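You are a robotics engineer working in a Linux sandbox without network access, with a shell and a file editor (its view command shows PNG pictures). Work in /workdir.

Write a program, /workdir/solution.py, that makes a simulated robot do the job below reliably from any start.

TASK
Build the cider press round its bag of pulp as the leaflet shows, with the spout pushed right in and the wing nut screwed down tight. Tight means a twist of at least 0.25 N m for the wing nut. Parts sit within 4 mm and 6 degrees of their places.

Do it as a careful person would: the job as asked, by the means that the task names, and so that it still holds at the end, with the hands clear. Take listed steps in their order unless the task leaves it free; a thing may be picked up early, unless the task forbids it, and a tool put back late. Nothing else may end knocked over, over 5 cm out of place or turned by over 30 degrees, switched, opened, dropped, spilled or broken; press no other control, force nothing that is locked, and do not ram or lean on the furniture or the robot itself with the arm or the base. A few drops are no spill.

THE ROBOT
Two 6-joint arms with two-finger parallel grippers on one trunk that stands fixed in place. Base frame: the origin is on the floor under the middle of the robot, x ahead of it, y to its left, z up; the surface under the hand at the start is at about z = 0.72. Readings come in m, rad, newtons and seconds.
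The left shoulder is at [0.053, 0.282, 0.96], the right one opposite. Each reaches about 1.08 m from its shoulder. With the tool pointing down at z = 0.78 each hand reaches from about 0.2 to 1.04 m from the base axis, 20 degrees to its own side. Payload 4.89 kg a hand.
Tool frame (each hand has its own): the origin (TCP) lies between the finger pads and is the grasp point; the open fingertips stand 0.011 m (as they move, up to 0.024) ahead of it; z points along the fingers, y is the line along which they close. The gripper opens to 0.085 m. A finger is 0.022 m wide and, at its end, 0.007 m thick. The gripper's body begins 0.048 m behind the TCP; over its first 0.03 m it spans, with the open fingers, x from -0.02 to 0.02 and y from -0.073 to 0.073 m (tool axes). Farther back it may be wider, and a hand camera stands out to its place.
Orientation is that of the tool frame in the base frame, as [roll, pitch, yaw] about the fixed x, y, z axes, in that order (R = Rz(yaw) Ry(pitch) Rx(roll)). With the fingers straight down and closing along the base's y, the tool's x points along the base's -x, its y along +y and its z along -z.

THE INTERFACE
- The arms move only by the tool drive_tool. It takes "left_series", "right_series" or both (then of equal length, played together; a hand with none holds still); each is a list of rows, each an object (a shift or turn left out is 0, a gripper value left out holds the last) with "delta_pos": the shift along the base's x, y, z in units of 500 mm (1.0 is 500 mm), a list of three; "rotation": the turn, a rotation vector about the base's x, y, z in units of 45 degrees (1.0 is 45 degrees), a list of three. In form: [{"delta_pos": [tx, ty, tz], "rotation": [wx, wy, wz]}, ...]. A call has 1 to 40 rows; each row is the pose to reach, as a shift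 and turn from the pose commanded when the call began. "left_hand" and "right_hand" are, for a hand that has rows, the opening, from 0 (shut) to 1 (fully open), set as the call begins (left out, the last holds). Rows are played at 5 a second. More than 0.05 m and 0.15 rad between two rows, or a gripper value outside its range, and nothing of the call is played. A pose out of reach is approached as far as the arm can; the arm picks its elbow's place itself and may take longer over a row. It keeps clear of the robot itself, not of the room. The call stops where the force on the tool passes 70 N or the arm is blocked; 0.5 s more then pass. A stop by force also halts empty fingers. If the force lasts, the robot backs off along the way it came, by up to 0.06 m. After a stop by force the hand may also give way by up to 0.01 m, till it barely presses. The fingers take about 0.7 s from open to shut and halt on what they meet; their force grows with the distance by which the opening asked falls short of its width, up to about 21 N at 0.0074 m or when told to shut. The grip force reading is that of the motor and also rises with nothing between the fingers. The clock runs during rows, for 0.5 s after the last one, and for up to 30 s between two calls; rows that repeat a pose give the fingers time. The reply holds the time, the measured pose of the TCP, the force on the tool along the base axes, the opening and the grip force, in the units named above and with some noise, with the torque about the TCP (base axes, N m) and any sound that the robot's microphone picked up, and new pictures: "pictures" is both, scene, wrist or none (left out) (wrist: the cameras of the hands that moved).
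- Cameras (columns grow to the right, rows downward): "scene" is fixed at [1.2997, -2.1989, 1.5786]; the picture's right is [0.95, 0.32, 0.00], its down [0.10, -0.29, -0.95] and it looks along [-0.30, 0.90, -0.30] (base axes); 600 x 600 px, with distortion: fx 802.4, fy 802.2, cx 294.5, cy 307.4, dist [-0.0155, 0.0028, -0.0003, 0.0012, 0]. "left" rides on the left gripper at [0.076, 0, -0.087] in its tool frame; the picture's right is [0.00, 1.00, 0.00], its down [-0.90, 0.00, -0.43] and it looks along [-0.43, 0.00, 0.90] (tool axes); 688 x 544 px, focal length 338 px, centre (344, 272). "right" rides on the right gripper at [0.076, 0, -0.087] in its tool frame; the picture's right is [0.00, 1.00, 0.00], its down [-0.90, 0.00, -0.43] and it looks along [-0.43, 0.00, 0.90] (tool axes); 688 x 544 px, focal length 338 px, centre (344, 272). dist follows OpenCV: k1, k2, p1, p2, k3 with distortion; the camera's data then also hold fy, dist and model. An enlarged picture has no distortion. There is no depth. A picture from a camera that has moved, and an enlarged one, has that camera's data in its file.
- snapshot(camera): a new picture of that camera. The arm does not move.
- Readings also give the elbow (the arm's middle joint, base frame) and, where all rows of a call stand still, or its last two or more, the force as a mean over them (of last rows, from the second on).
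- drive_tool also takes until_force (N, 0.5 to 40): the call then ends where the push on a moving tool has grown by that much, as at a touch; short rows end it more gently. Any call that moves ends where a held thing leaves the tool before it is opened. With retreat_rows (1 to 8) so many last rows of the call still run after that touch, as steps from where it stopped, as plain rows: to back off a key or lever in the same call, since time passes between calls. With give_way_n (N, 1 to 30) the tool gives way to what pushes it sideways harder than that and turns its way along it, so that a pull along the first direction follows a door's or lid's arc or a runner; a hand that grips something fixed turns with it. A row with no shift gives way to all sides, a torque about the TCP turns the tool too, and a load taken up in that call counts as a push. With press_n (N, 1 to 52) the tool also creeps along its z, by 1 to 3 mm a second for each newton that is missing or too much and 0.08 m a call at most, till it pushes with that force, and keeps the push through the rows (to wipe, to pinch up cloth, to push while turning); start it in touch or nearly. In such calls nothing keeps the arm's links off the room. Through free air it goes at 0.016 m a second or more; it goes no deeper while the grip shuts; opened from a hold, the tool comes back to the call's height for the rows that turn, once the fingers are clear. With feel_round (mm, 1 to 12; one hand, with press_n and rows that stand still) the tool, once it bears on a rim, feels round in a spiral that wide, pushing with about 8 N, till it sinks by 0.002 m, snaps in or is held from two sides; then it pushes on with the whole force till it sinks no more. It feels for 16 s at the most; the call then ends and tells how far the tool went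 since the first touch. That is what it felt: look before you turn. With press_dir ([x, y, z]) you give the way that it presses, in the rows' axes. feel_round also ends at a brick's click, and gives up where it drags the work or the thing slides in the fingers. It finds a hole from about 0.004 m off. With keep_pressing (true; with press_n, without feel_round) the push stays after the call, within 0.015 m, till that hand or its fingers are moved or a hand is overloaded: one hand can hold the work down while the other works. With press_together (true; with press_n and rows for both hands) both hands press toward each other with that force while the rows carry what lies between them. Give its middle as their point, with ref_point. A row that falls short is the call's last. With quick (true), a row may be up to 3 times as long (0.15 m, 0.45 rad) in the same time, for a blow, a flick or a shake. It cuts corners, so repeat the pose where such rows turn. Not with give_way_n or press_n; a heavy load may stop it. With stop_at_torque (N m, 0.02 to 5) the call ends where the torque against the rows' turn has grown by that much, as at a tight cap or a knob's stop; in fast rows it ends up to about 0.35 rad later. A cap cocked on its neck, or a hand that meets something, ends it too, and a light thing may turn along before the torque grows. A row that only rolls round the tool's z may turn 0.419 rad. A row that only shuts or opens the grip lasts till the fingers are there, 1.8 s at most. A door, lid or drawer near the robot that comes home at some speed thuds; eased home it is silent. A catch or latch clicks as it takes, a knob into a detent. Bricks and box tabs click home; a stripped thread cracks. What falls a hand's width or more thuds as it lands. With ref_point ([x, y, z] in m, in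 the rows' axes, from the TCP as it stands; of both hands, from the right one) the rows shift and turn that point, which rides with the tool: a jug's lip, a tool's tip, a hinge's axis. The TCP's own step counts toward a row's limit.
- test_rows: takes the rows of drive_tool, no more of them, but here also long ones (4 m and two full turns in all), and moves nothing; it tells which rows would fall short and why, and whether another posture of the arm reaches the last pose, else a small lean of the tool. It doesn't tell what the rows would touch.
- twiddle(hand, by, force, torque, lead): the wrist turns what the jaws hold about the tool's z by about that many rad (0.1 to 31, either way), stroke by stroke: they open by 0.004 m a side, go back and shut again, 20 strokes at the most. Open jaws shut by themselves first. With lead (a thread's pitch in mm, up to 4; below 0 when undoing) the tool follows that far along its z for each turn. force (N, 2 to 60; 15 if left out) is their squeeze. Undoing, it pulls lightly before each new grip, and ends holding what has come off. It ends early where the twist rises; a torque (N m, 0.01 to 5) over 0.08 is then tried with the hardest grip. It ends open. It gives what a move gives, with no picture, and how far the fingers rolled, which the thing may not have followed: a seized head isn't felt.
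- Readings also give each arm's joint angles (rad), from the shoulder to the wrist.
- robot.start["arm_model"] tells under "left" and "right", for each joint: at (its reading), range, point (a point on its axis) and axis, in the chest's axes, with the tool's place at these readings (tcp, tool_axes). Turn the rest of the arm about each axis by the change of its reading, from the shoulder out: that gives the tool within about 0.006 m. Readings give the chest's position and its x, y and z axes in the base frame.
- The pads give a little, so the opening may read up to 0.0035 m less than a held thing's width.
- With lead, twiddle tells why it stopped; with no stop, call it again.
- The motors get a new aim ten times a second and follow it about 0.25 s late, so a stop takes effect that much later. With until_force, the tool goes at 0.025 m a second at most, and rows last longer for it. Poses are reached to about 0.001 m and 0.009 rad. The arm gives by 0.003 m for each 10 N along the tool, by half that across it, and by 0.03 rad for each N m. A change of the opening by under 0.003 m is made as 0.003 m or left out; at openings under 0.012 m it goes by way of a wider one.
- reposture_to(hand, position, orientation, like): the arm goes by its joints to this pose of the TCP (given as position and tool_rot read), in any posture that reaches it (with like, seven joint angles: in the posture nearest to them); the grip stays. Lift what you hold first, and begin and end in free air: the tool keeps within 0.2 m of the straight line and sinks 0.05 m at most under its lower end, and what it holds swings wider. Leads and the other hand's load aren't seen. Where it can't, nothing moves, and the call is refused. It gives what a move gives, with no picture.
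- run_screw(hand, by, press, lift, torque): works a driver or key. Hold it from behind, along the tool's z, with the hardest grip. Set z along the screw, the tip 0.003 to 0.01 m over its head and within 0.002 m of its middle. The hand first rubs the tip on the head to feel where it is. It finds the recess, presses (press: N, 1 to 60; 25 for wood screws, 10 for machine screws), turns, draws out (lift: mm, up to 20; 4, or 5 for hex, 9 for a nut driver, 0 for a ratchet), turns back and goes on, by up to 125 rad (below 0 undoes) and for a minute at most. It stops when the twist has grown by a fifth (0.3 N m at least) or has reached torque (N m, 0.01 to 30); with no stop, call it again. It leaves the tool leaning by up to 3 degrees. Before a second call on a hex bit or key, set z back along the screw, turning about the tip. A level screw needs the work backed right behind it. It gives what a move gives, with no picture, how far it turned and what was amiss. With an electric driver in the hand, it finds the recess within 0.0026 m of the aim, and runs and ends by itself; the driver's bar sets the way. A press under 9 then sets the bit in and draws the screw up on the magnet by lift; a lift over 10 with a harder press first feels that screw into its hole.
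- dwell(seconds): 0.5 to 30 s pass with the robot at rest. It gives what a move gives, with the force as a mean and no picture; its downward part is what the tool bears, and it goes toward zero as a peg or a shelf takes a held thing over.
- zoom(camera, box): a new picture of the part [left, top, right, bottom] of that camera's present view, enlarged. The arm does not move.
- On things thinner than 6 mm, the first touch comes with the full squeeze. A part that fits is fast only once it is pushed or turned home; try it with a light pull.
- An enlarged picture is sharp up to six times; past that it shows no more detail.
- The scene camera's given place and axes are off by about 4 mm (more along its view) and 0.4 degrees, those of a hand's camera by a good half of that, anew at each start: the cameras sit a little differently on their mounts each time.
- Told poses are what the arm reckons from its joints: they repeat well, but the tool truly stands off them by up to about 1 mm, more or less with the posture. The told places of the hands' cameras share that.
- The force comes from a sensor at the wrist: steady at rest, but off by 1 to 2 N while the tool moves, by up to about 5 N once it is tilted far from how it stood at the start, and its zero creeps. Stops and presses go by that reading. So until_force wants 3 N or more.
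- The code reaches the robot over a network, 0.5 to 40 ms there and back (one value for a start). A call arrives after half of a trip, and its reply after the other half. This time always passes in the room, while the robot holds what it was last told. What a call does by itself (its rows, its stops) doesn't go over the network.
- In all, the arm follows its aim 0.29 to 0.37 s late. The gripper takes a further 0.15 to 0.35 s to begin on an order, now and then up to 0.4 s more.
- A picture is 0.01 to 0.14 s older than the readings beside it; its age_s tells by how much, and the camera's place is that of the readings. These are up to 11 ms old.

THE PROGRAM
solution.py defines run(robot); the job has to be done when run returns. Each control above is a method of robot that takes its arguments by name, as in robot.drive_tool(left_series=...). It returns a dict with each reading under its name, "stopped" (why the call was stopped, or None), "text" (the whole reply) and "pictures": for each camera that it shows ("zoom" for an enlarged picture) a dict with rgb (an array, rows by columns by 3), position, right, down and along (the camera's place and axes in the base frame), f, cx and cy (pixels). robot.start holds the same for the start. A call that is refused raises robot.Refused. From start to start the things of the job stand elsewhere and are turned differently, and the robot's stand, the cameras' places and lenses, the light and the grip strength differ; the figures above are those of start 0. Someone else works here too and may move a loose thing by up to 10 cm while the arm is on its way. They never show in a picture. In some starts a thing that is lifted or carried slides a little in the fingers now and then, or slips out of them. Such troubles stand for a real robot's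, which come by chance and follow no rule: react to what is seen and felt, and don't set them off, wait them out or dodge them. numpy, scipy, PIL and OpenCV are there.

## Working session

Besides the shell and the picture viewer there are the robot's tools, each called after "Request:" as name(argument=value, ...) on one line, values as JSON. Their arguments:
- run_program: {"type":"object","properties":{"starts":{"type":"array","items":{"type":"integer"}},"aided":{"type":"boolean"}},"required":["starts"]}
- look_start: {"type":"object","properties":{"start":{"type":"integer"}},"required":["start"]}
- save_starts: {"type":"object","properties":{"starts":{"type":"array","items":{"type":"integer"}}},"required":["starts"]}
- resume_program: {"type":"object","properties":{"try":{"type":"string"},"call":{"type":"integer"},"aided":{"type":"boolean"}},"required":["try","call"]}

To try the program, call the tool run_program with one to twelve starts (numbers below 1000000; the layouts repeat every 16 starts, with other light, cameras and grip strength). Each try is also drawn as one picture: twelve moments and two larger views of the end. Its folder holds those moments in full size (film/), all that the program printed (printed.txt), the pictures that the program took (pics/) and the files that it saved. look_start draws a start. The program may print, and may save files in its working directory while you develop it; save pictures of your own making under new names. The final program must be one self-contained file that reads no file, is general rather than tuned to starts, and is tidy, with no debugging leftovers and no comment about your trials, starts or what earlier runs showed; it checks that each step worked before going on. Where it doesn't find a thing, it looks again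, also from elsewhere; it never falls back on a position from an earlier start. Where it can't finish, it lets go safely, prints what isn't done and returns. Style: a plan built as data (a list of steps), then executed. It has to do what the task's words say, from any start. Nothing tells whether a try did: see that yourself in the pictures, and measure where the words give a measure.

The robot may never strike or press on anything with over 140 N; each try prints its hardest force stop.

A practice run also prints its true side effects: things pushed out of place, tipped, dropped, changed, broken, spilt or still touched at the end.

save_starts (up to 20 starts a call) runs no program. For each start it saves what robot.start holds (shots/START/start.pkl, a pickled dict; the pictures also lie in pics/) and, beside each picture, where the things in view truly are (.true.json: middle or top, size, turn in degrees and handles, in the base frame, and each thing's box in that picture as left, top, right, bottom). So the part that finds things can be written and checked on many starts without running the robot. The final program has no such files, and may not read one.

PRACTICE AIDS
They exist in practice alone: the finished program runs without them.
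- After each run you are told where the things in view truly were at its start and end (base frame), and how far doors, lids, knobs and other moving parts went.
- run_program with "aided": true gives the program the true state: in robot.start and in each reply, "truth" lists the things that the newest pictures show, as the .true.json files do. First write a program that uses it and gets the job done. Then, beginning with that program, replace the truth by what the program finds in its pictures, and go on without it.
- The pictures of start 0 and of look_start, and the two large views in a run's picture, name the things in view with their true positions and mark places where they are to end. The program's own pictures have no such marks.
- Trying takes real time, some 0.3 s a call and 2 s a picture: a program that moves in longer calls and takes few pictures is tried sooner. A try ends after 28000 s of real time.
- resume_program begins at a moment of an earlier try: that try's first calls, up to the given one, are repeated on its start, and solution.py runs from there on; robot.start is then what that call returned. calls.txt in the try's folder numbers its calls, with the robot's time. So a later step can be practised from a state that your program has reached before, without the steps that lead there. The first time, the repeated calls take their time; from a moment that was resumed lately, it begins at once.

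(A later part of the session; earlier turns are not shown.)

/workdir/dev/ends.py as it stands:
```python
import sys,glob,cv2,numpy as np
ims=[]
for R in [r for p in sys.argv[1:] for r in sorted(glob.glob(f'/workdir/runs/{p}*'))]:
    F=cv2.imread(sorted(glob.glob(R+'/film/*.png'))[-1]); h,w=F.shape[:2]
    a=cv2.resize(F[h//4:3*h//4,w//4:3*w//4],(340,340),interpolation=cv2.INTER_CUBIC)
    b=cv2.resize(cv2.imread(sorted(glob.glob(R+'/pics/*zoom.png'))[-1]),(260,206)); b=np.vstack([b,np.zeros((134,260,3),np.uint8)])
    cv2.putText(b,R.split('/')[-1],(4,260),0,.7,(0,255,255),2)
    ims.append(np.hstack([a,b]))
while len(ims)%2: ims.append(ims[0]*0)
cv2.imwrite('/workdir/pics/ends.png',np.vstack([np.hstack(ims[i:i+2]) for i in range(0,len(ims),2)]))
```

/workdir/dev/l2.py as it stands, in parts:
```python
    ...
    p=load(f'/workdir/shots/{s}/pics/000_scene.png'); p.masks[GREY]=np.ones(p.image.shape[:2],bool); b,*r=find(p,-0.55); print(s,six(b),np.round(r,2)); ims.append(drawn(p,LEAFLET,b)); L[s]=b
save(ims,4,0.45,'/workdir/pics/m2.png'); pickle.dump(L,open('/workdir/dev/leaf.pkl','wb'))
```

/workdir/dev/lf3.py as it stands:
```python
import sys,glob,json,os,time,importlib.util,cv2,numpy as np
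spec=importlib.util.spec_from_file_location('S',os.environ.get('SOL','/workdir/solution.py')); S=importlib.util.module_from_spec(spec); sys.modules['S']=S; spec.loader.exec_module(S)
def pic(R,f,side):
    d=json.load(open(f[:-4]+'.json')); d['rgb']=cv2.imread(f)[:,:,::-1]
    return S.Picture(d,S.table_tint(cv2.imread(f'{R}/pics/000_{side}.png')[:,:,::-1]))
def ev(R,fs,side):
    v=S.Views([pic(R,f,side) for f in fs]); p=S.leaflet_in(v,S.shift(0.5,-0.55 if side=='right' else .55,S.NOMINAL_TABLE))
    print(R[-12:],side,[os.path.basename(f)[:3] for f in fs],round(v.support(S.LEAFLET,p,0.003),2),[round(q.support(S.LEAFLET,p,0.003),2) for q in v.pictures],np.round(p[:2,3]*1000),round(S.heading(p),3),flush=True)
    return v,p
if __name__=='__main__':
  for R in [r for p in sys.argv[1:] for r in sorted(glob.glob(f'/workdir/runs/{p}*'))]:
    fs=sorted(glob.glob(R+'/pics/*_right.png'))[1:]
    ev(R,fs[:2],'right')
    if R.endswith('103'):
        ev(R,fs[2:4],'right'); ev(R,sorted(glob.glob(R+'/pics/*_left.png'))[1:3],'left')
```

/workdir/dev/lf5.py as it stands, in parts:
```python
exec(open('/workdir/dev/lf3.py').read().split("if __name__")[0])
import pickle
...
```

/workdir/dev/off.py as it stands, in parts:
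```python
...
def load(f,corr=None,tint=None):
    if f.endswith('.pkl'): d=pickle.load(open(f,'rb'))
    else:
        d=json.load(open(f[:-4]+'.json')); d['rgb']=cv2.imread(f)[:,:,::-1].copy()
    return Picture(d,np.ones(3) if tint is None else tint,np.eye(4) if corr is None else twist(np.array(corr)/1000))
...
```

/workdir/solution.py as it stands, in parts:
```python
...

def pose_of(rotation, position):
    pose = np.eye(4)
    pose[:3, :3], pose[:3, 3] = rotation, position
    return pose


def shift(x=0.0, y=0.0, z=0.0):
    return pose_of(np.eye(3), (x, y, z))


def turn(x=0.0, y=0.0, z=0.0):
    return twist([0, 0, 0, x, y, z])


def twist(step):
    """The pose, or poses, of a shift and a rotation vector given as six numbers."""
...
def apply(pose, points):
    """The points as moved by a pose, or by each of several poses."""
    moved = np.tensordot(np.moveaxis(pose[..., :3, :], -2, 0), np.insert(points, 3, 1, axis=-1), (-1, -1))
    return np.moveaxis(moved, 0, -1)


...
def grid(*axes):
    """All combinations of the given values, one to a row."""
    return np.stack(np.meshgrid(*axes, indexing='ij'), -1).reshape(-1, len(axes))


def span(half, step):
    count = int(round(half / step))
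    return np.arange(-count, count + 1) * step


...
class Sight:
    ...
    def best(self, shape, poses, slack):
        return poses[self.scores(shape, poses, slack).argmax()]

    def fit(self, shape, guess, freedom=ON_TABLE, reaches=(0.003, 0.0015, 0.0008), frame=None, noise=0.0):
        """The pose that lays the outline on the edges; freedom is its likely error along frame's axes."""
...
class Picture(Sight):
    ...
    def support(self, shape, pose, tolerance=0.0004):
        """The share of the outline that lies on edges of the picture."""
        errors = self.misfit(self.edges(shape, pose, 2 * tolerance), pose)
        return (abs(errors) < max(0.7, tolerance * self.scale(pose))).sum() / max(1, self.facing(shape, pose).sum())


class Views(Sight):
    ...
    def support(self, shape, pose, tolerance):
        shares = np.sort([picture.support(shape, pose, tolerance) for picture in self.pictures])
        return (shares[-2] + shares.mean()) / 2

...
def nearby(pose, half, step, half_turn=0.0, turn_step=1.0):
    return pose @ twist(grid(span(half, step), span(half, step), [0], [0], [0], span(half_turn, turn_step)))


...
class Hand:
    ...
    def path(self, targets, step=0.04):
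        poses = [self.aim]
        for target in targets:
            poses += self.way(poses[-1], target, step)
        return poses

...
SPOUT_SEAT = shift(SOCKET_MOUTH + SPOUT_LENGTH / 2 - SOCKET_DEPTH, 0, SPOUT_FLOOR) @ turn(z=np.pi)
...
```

View /workdir/pics/ends.png

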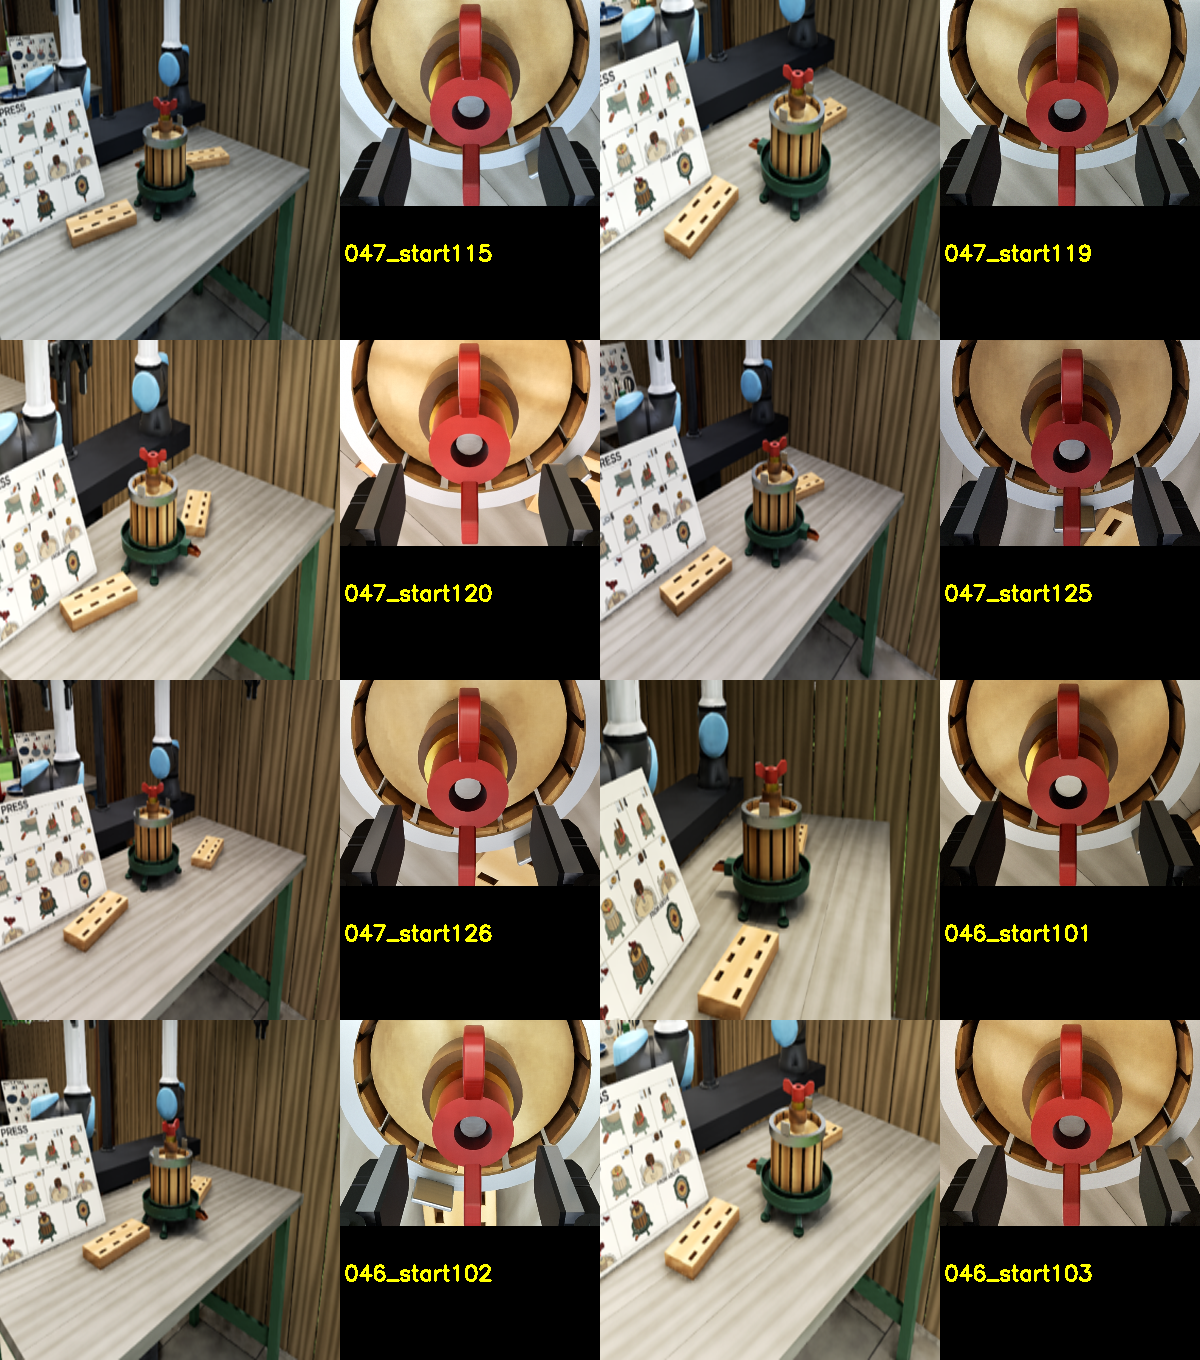

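Request:
run_program(starts=[113,114,121,124,127])

```text
start 113: the program ran to its end; ended at 1120 s after 511 calls; force stops 0; side effects: none; picture: runs/048_start113/film.png
truly, at the start (base frame, m): press pan middle [0.577, -0.145, 0.84], turned 75.0 degrees; oak stave middle [0.494, -0.528, 0.79], turned 163.0 degrees; oak stave middle [0.51, -0.472, 0.79], turned 163.0 degrees; oak stave middle [0.527, -0.416, 0.79], turned 163.0 degrees; oak stave middle [0.544, -0.361, 0.79], turned 163.0 degrees; oak stave middle [0.448, -0.484, 0.79], turned 163.0 degrees; oak stave middle [0.465, -0.428, 0.79], turned 163.0 degrees; oak stave middle [0.482, -0.373, 0.79], turned 163.0 degrees; oak stave middle [0.57, 0.107, 0.79], turned -152.0 degrees; oak stave middle [0.543, 0.158, 0.79], turned -152.0 degrees; oak stave middle [0.515, 0.209, 0.79], turned -152.0 degrees; oak stave middle [0.488, 0.26, 0.79], turned -152.0 degrees; oak stave middle [0.507, 0.106, 0.79], turned -152.0 degrees; oak stave middle [0.48, 0.157, 0.79], turned -152.0 degrees; oak stave middle [0.452, 0.209, 0.79], turned -152.0 degrees; basket hoop middle [0.687, -0.582, 0.741], turned 9.0 degrees
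truly, at the end (base frame, m): press pan middle [0.57, -0.143, 0.84], turned 75.0 degrees; oak stave middle [0.49, -0.17, 0.834], turned 24.0 degrees; oak stave middle [0.509, -0.197, 0.834], turned 50.0 degrees; oak stave middle [0.577, -0.068, 0.834], turned -105.0 degrees; oak stave middle [0.539, -0.213, 0.834], turned -104.0 degrees; oak stave middle [0.572, -0.214, 0.834], turned -79.0 degrees; oak stave middle [0.603, -0.201, 0.834], turned -53.0 degrees; oak stave middle [0.625, -0.175, 0.834], turned -28.0 degrees; oak stave middle [0.633, -0.143, 0.834], turned -2.0 degrees; oak stave middle [0.514, -0.08, 0.834], turned -53.0 degrees; oak stave middle [0.492, -0.105, 0.834], turned 152.0 degrees; oak stave middle [0.544, -0.066, 0.834], turned -79.0 degrees; oak stave middle [0.627, -0.11, 0.834], turned 24.0 degrees; oak stave middle [0.607, -0.083, 0.834], turned 49.0 degrees; oak stave middle [0.483, -0.137, 0.834], turned -2.0 degrees; basket hoop middle [0.558, -0.139, 0.903], turned -105.0 degrees
The press is built, and its wing nut is tight.

start 114: the program ran to its end; ended at 1140 s after 535 calls; force stops 0; side effects: none; picture: runs/048_start114/film.png
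truly, at the start (base frame, m): press pan middle [0.442, -0.096, 0.84], turned -4.0 degrees; oak stave middle [0.609, -0.521, 0.79], turned -179.0 degrees; oak stave middle [0.608, -0.463, 0.79], turned -179.0 degrees; oak stave middle [0.607, -0.405, 0.79], turned -179.0 degrees; oak stave middle [0.606, -0.347, 0.79], turned -179.0 degrees; oak stave middle [0.553, -0.494, 0.79], turned -179.0 degrees; oak stave middle [0.552, -0.436, 0.79], turned -179.0 degrees; oak stave middle [0.55, -0.378, 0.79], turned -179.0 degrees; oak stave middle [0.579, 0.111, 0.79], turned 179.0 degrees; oak stave middle [0.581, 0.169, 0.79], turned 179.0 degrees; oak stave middle [0.582, 0.227, 0.79], turned 179.0 degrees; oak stave middle [0.583, 0.285, 0.79], turned 179.0 degrees; oak stave middle [0.524, 0.141, 0.79], turned 179.0 degrees; oak stave middle [0.525, 0.199, 0.79], turned 179.0 degrees; oak stave middle [0.527, 0.257, 0.79], turned 179.0 degrees; basket hoop middle [0.764, -0.374, 0.741], turned 22.0 degrees
truly, at the end (base frame, m): press pan middle [0.45, -0.092, 0.84], turned 1.0 degrees; oak stave middle [0.518, -0.11, 0.834], turned -25.0 degrees; oak stave middle [0.497, -0.137, 0.834], turned -50.0 degrees; oak stave middle [0.524, -0.078, 0.834], turned 1.0 degrees; oak stave middle [0.517, -0.046, 0.834], turned 27.0 degrees; oak stave middle [0.468, -0.152, 0.834], turned -76.0 degrees; oak stave middle [0.404, -0.139, 0.834], turned 52.0 degrees; oak stave middle [0.434, -0.152, 0.834], turned 78.0 degrees; oak stave middle [0.465, -0.006, 0.834], turned 78.0 degrees; oak stave middle [0.432, -0.006, 0.834], turned 104.0 degrees; oak stave middle [0.402, -0.021, 0.834], turned 129.0 degrees; oak stave middle [0.382, -0.048, 0.834], turned -25.0 degrees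; oak stave middle [0.374, -0.08, 0.834], turned 1.0 degrees; oak stave middle [0.496, -0.02, 0.834], turned 52.0 degrees; oak stave middle [0.383, -0.113, 0.834], turned 27.0 degrees; basket hoop middle [0.45, -0.078, 0.903], turned 1.0 degrees
The press is built, and its wing nut is tight.

start 121: the program ran to its end; ended at 1142 s after 544 calls; force stops 0; side effects: none; picture: runs/048_start121/film.png
truly, at the start (base frame, m): press pan middle [0.481, -0.155, 0.84], turned -110.0 degrees; oak stave middle [0.494, -0.551, 0.79], turned 154.0 degrees; oak stave middle [0.52, -0.499, 0.79], turned 154.0 degrees; oak stave middle [0.545, -0.446, 0.79], turned 154.0 degrees; oak stave middle [0.57, -0.394, 0.79], turned 154.0 degrees; oak stave middle [0.457, -0.5, 0.79], turned 154.0 degrees; oak stave middle [0.482, -0.448, 0.79], turned 154.0 degrees; oak stave middle [0.507, -0.396, 0.79], turned 154.0 degrees; oak stave middle [0.514, 0.098, 0.79], turned -166.0 degrees; oak stave middle [0.5, 0.155, 0.79], turned -166.0 degrees; oak stave middle [0.487, 0.211, 0.79], turned -166.0 degrees; oak stave middle [0.473, 0.267, 0.79], turned -166.0 degrees; oak stave middle [0.453, 0.113, 0.79], turned -166.0 degrees; oak stave middle [0.439, 0.17, 0.79], turned -166.0 degrees; oak stave middle [0.425, 0.226, 0.79], turned -166.0 degrees; basket hoop middle [0.725, -0.607, 0.741], turned -104.0 degrees
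truly, at the end (base frame, m): press pan middle [0.486, -0.157, 0.84], turned -110.0 degrees; oak stave middle [0.427, -0.185, 0.834], turned 18.0 degrees; oak stave middle [0.444, -0.213, 0.834], turned -136.0 degrees; oak stave middle [0.506, -0.236, 0.834], turned 95.0 degrees; oak stave middle [0.537, -0.225, 0.834], turned 122.0 degrees; oak stave middle [0.472, -0.231, 0.834], turned 70.0 degrees; oak stave middle [0.561, -0.202, 0.834], turned 147.0 degrees; oak stave middle [0.524, -0.091, 0.834], turned 70.0 degrees; oak stave middle [0.552, -0.109, 0.834], turned -136.0 degrees; oak stave middle [0.491, -0.086, 0.834], turned 95.0 degrees; oak stave middle [0.46, -0.097, 0.834], turned 121.0 degrees; oak stave middle [0.424, -0.152, 0.834], turned -8.0 degrees; oak stave middle [0.569, -0.138, 0.834], turned -162.0 degrees; oak stave middle [0.572, -0.171, 0.834], turned 173.0 degrees; oak stave middle [0.435, -0.12, 0.834], turned 147.0 degrees; basket hoop middle [0.498, -0.16, 0.903], turned 69.0 degrees
Setback while trying to push the spout into its socket: the fingers did not close on the spout.
Setback while trying to push the spout into its socket: the spout was not where it had been.
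The press is built, and its wing nut is tight.

start 124: the program ran to its end; ended at 1121 s after 516 calls; force stops 0; side effects: none; picture: runs/048_start124/film.png
truly, at the start (base frame, m): press pan middle [0.69, -0.114, 0.84], turned 78.0 degrees; oak stave middle [0.63, -0.535, 0.79], turned 179.0 degrees; oak stave middle [0.631, -0.477, 0.79], turned 179.0 degrees; oak stave middle [0.631, -0.419, 0.79], turned 179.0 degrees; oak stave middle [0.632, -0.361, 0.79], turned 179.0 degrees; oak stave middle [0.574, -0.505, 0.79], turned 179.0 degrees; oak stave middle [0.575, -0.447, 0.79], turned 179.0 degrees; oak stave middle [0.576, -0.389, 0.79], turned 179.0 degrees; oak stave middle [0.582, 0.113, 0.79], turned -171.0 degrees; oak stave middle [0.573, 0.171, 0.79], turned -171.0 degrees; oak stave middle [0.563, 0.228, 0.79], turned -171.0 degrees; oak stave middle [0.554, 0.285, 0.79], turned -171.0 degrees; oak stave middle [0.522, 0.133, 0.79], turned -171.0 degrees; oak stave middle [0.513, 0.19, 0.79], turned -171.0 degrees; oak stave middle [0.503, 0.247, 0.79], turned -171.0 degrees; basket hoop middle [0.769, -0.507, 0.741], turned -93.0 degrees
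truly, at the end (base frame, m): press pan middle [0.682, -0.114, 0.84], turned 78.0 degrees; oak stave middle [0.596, -0.112, 0.834], turned -180.0 degrees; oak stave middle [0.603, -0.144, 0.834], turned -153.0 degrees; oak stave middle [0.623, -0.17, 0.834], turned -128.0 degrees; oak stave middle [0.654, -0.185, 0.834], turned -102.0 degrees; oak stave middle [0.688, -0.184, 0.834], turned -77.0 degrees; oak stave middle [0.718, -0.169, 0.834], turned -51.0 degrees; oak stave middle [0.738, -0.143, 0.834], turned -25.0 degrees; oak stave middle [0.745, -0.11, 0.834], turned 1.0 degrees; oak stave middle [0.737, -0.078, 0.834], turned 27.0 degrees; oak stave middle [0.624, -0.052, 0.834], turned -51.0 degrees; oak stave middle [0.603, -0.079, 0.834], turned -25.0 degrees; oak stave middle [0.717, -0.052, 0.834], turned -128.0 degrees; oak stave middle [0.687, -0.038, 0.834], turned -102.0 degrees; oak stave middle [0.653, -0.038, 0.834], turned -77.0 degrees; basket hoop middle [0.671, -0.111, 0.903], turned -103.0 degrees
The press is built, and its wing nut is tight.

start 127: the program ran to its end; ended at 1204 s after 562 calls; force stops 0; side effects: none; picture: runs/048_start127/film.png
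truly, at the start (base frame, m): press pan middle [0.684, -0.173, 0.84], turned 2.0 degrees; oak stave middle [0.742, -0.529, 0.79], turned 179.0 degrees; oak stave middle [0.743, -0.471, 0.79], turned 179.0 degrees; oak stave middle [0.744, -0.413, 0.79], turned 179.0 degrees; oak stave middle [0.745, -0.355, 0.79], turned 179.0 degrees; oak stave middle [0.687, -0.499, 0.79], turned 179.0 degrees; oak stave middle [0.688, -0.441, 0.79], turned 179.0 degrees; oak stave middle [0.689, -0.383, 0.79], turned 179.0 degrees; oak stave middle [0.607, 0.055, 0.79], turned -176.0 degrees; oak stave middle [0.603, 0.113, 0.79], turned -176.0 degrees; oak stave middle [0.599, 0.171, 0.79], turned -176.0 degrees; oak stave middle [0.594, 0.228, 0.79], turned -176.0 degrees; oak stave middle [0.549, 0.08, 0.79], turned -176.0 degrees; oak stave middle [0.545, 0.137, 0.79], turned -176.0 degrees; oak stave middle [0.541, 0.195, 0.79], turned -176.0 degrees; basket hoop middle [0.89, -0.596, 0.741], turned 19.0 degrees
truly, at the end (base frame, m): press pan middle [0.677, -0.169, 0.84], turned -3.0 degrees; oak stave middle [0.721, -0.218, 0.834], turned 125.0 degrees; oak stave middle [0.657, -0.228, 0.834], turned 74.0 degrees; oak stave middle [0.613, -0.12, 0.834], turned 151.0 degrees; oak stave middle [0.69, -0.231, 0.834], turned 99.0 degrees; oak stave middle [0.603, -0.152, 0.834], turned 177.0 degrees; oak stave middle [0.608, -0.185, 0.834], turned -158.0 degrees; oak stave middle [0.627, -0.212, 0.834], turned 48.0 degrees; oak stave middle [0.744, -0.193, 0.834], turned -29.0 degrees; oak stave middle [0.753, -0.161, 0.834], turned -3.0 degrees; oak stave middle [0.747, -0.128, 0.834], turned 22.0 degrees; oak stave middle [0.634, -0.095, 0.834], turned -55.0 degrees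; oak stave middle [0.666, -0.082, 0.834], turned -81.0 degrees; oak stave middle [0.699, -0.084, 0.834], turned -106.0 degrees; oak stave middle [0.728, -0.101, 0.834], turned -132.0 degrees; basket hoop middle [0.678, -0.157, 0.903], turned -3.0 degrees
Setback while trying to push the spout into its socket: the spout slipped from the right hand.
Setback while trying to put the hoop over the staves: the hoop slipped from the right hand.
The press is built, and its wing nut is tight.
```

```bash
cd /workdir && python dev/ends.py 048 && cat > dev/sp.py <<'E'
exec(open('/workdir/dev/lf3.py').read().split("if __name__")[0])
from numpy.linalg import inv
truth={120:(.525,-.131,101),125:(.681,-.186,104),126:(.458,-.09,-94),119:(.571,-.16,-74),115:(.532,-.144,-89),113:(.57,-.143,75),114:(.45,-.092,1),121:(.486,-.157,-110),124:(.682,-.114,78),127:(.677,-.169,-3)}
tiles=[]
for s,(x,y,a) in truth.items():
    R=glob.glob(f'/workdir/runs/04[78]_start{s}')[0]
    pan=S.shift(x,y,.72)@S.turn(z=np.radians(a-90))@S.shift(-.0128)
    c=S.apply(pan,np.array([[.145,0,S.RIM_HEIGHT]])); cand=[]
    for f in sorted(glob.glob(R+'/pics/*zoom.png')):
        d=json.load(open(f[:-4]+'.json')); v=c[0]-d['position']; z=v@d['along']
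        u=d['f']*np.array([v@d['right'],v@d['down']])/z+(d['cx'],d['cy'])
        if z>0 and np.linalg.norm(u-(344,272))<130 and d['f']/z>3000: cand.append(f)
    out=[]
    for f in cand[-3:]:
        p=pic(R,f,'right')
        pose=p.best(S.SOCKET,S.nearby(pan,.005,.0005),.0005); pose=p.fit(S.SOCKET,pose,[.002,.002,1e-5,1e-5,1e-5,.01],(.001,.0006))
        sl=pose@S.SPOUT_SEAT@S.twist(S.grid(S.span(.024,.0005),*[[0]]*5))
        q=p.fit(S.SPOUT_END,p.best(S.SPOUT_END,sl,.0005),[.01,.002,1e-5,1e-5,1e-5,.02],(.001,.0006))
        out.append((min(p.support(S.SOCKET,pose),p.support(S.SPOUT_END,q,.0006)),f,-1000*(inv(pose@S.SPOUT_SEAT)@q)[0,3]))
    k,f,o=max(out); print(s,os.path.basename(f),'support %.2f, stands out %.1f mm'%(k,o))
    i=cv2.resize(cv2.imread(f),(240,190)); cv2.putText(i,str(s),(4,18),0,.6,(0,255,255),2); tiles.append(i)
R='/workdir/runs/048_start121'
fs=[f for f in sorted(glob.glob(R+'/pics/*zoom.png')) if 66<=int(os.path.basename(f)[:3])<=105][:10]
for f in fs:
    i=cv2.resize(cv2.imread(f),(240,190)); cv2.putText(i,'121 '+os.path.basename(f)[:3],(4,18),0,.6,(0,255,255),2); tiles.append(i)
while len(tiles)%5: tiles.append(tiles[0]*0)
cv2.imwrite('/workdir/pics/m2.png',np.vstack([np.hstack(tiles[i:i+5]) for i in range(0,len(tiles),5)]))
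E
python dev/sp.py; cmp solution.py runs/048_start127/solution.py && echo same; cmp solution.py runs/047_start120/solution.py && echo same
```

```text
120 104_zoom.png support 0.67, stands out -1.1 mm
125 097_zoom.png support 1.00, stands out -0.9 mm
126 114_zoom.png support 0.67, stands out 0.9 mm
119 125_zoom.png support 0.67, stands out 0.8 mm
115 107_zoom.png support 1.00, stands out -2.2 mm
113 104_zoom.png support 1.00, stands out -0.8 mm
114 122_zoom.png support 1.00, stands out -1.3 mm
121 140_zoom.png support 0.67, stands out 0.5 mm
124 104_zoom.png support 0.67, stands out 0.1 mm
127 129_zoom.png support 0.67, stands out -1.5 mm
same
same
```

View /workdir/pics/ends.png

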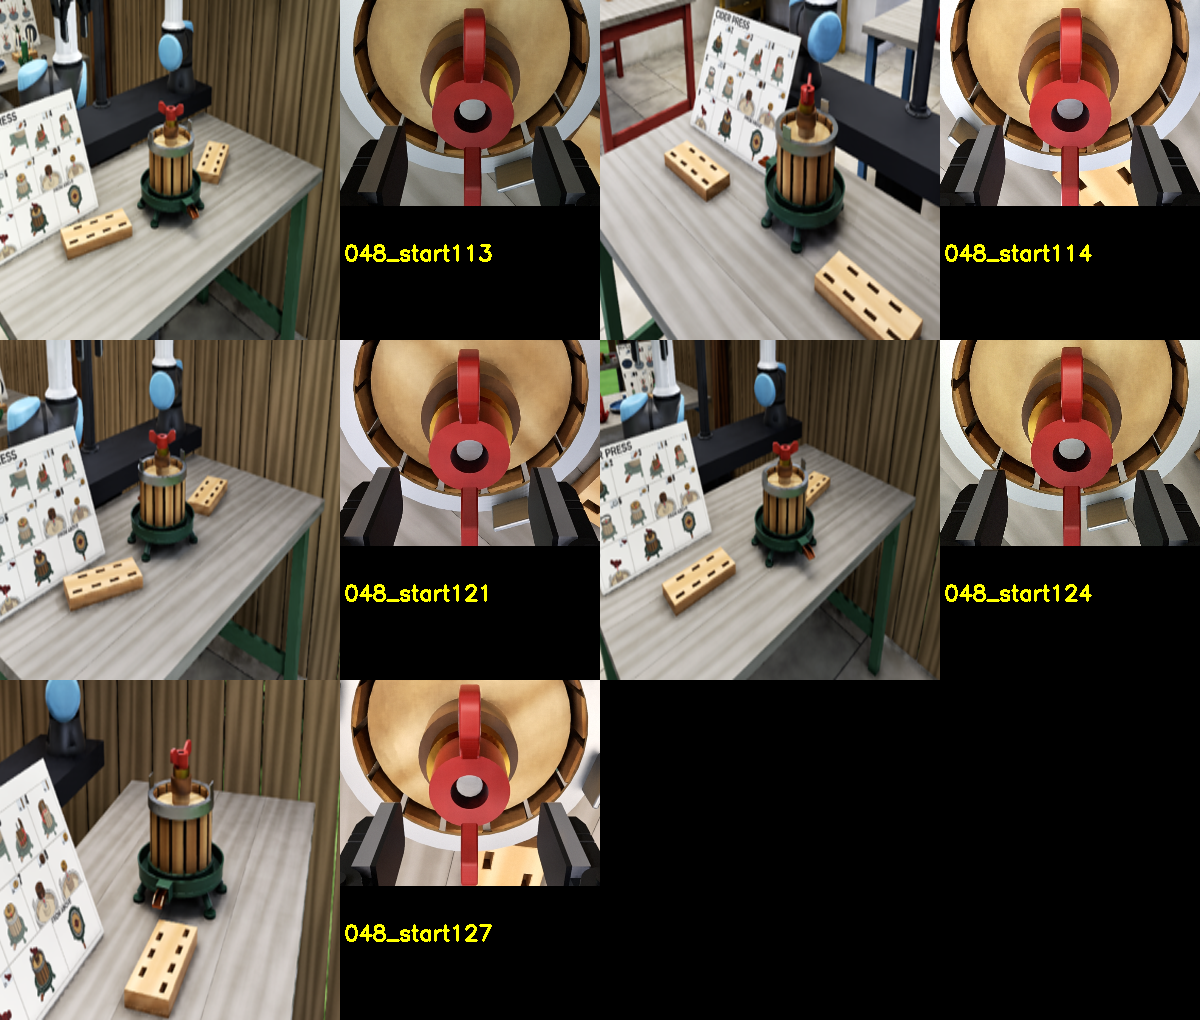

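View /workdir/pics/m2.png

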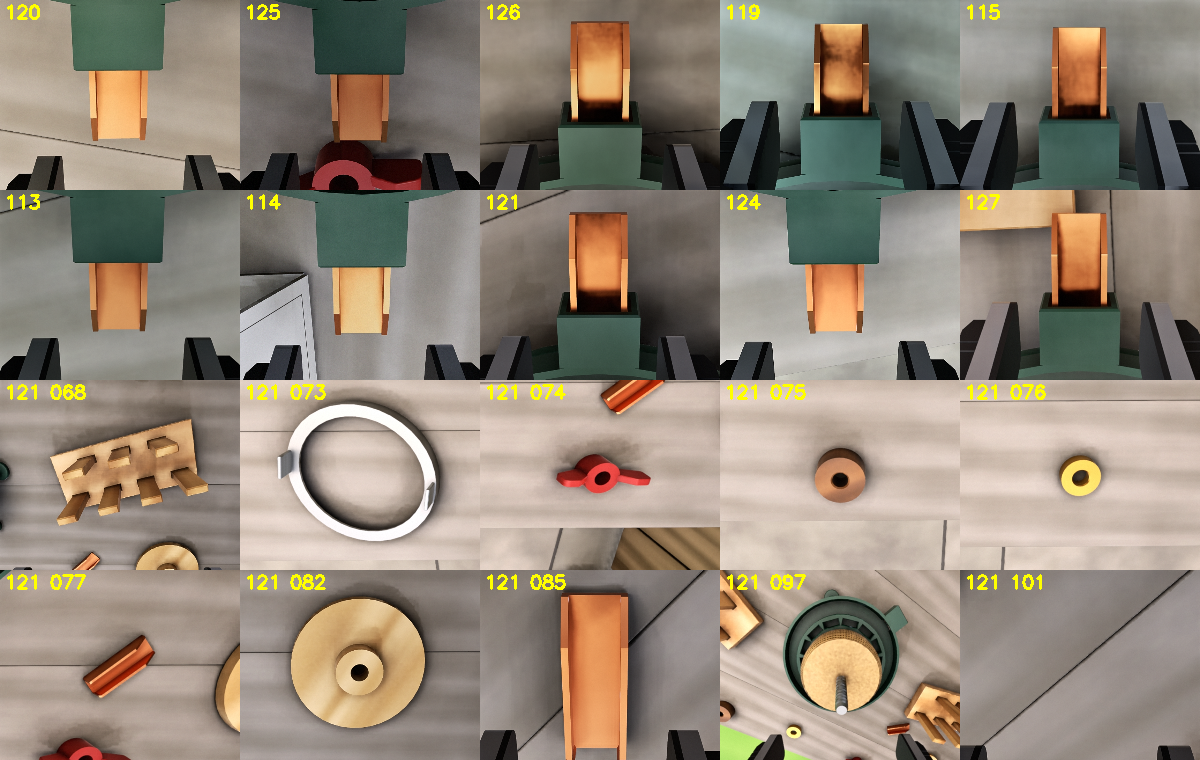

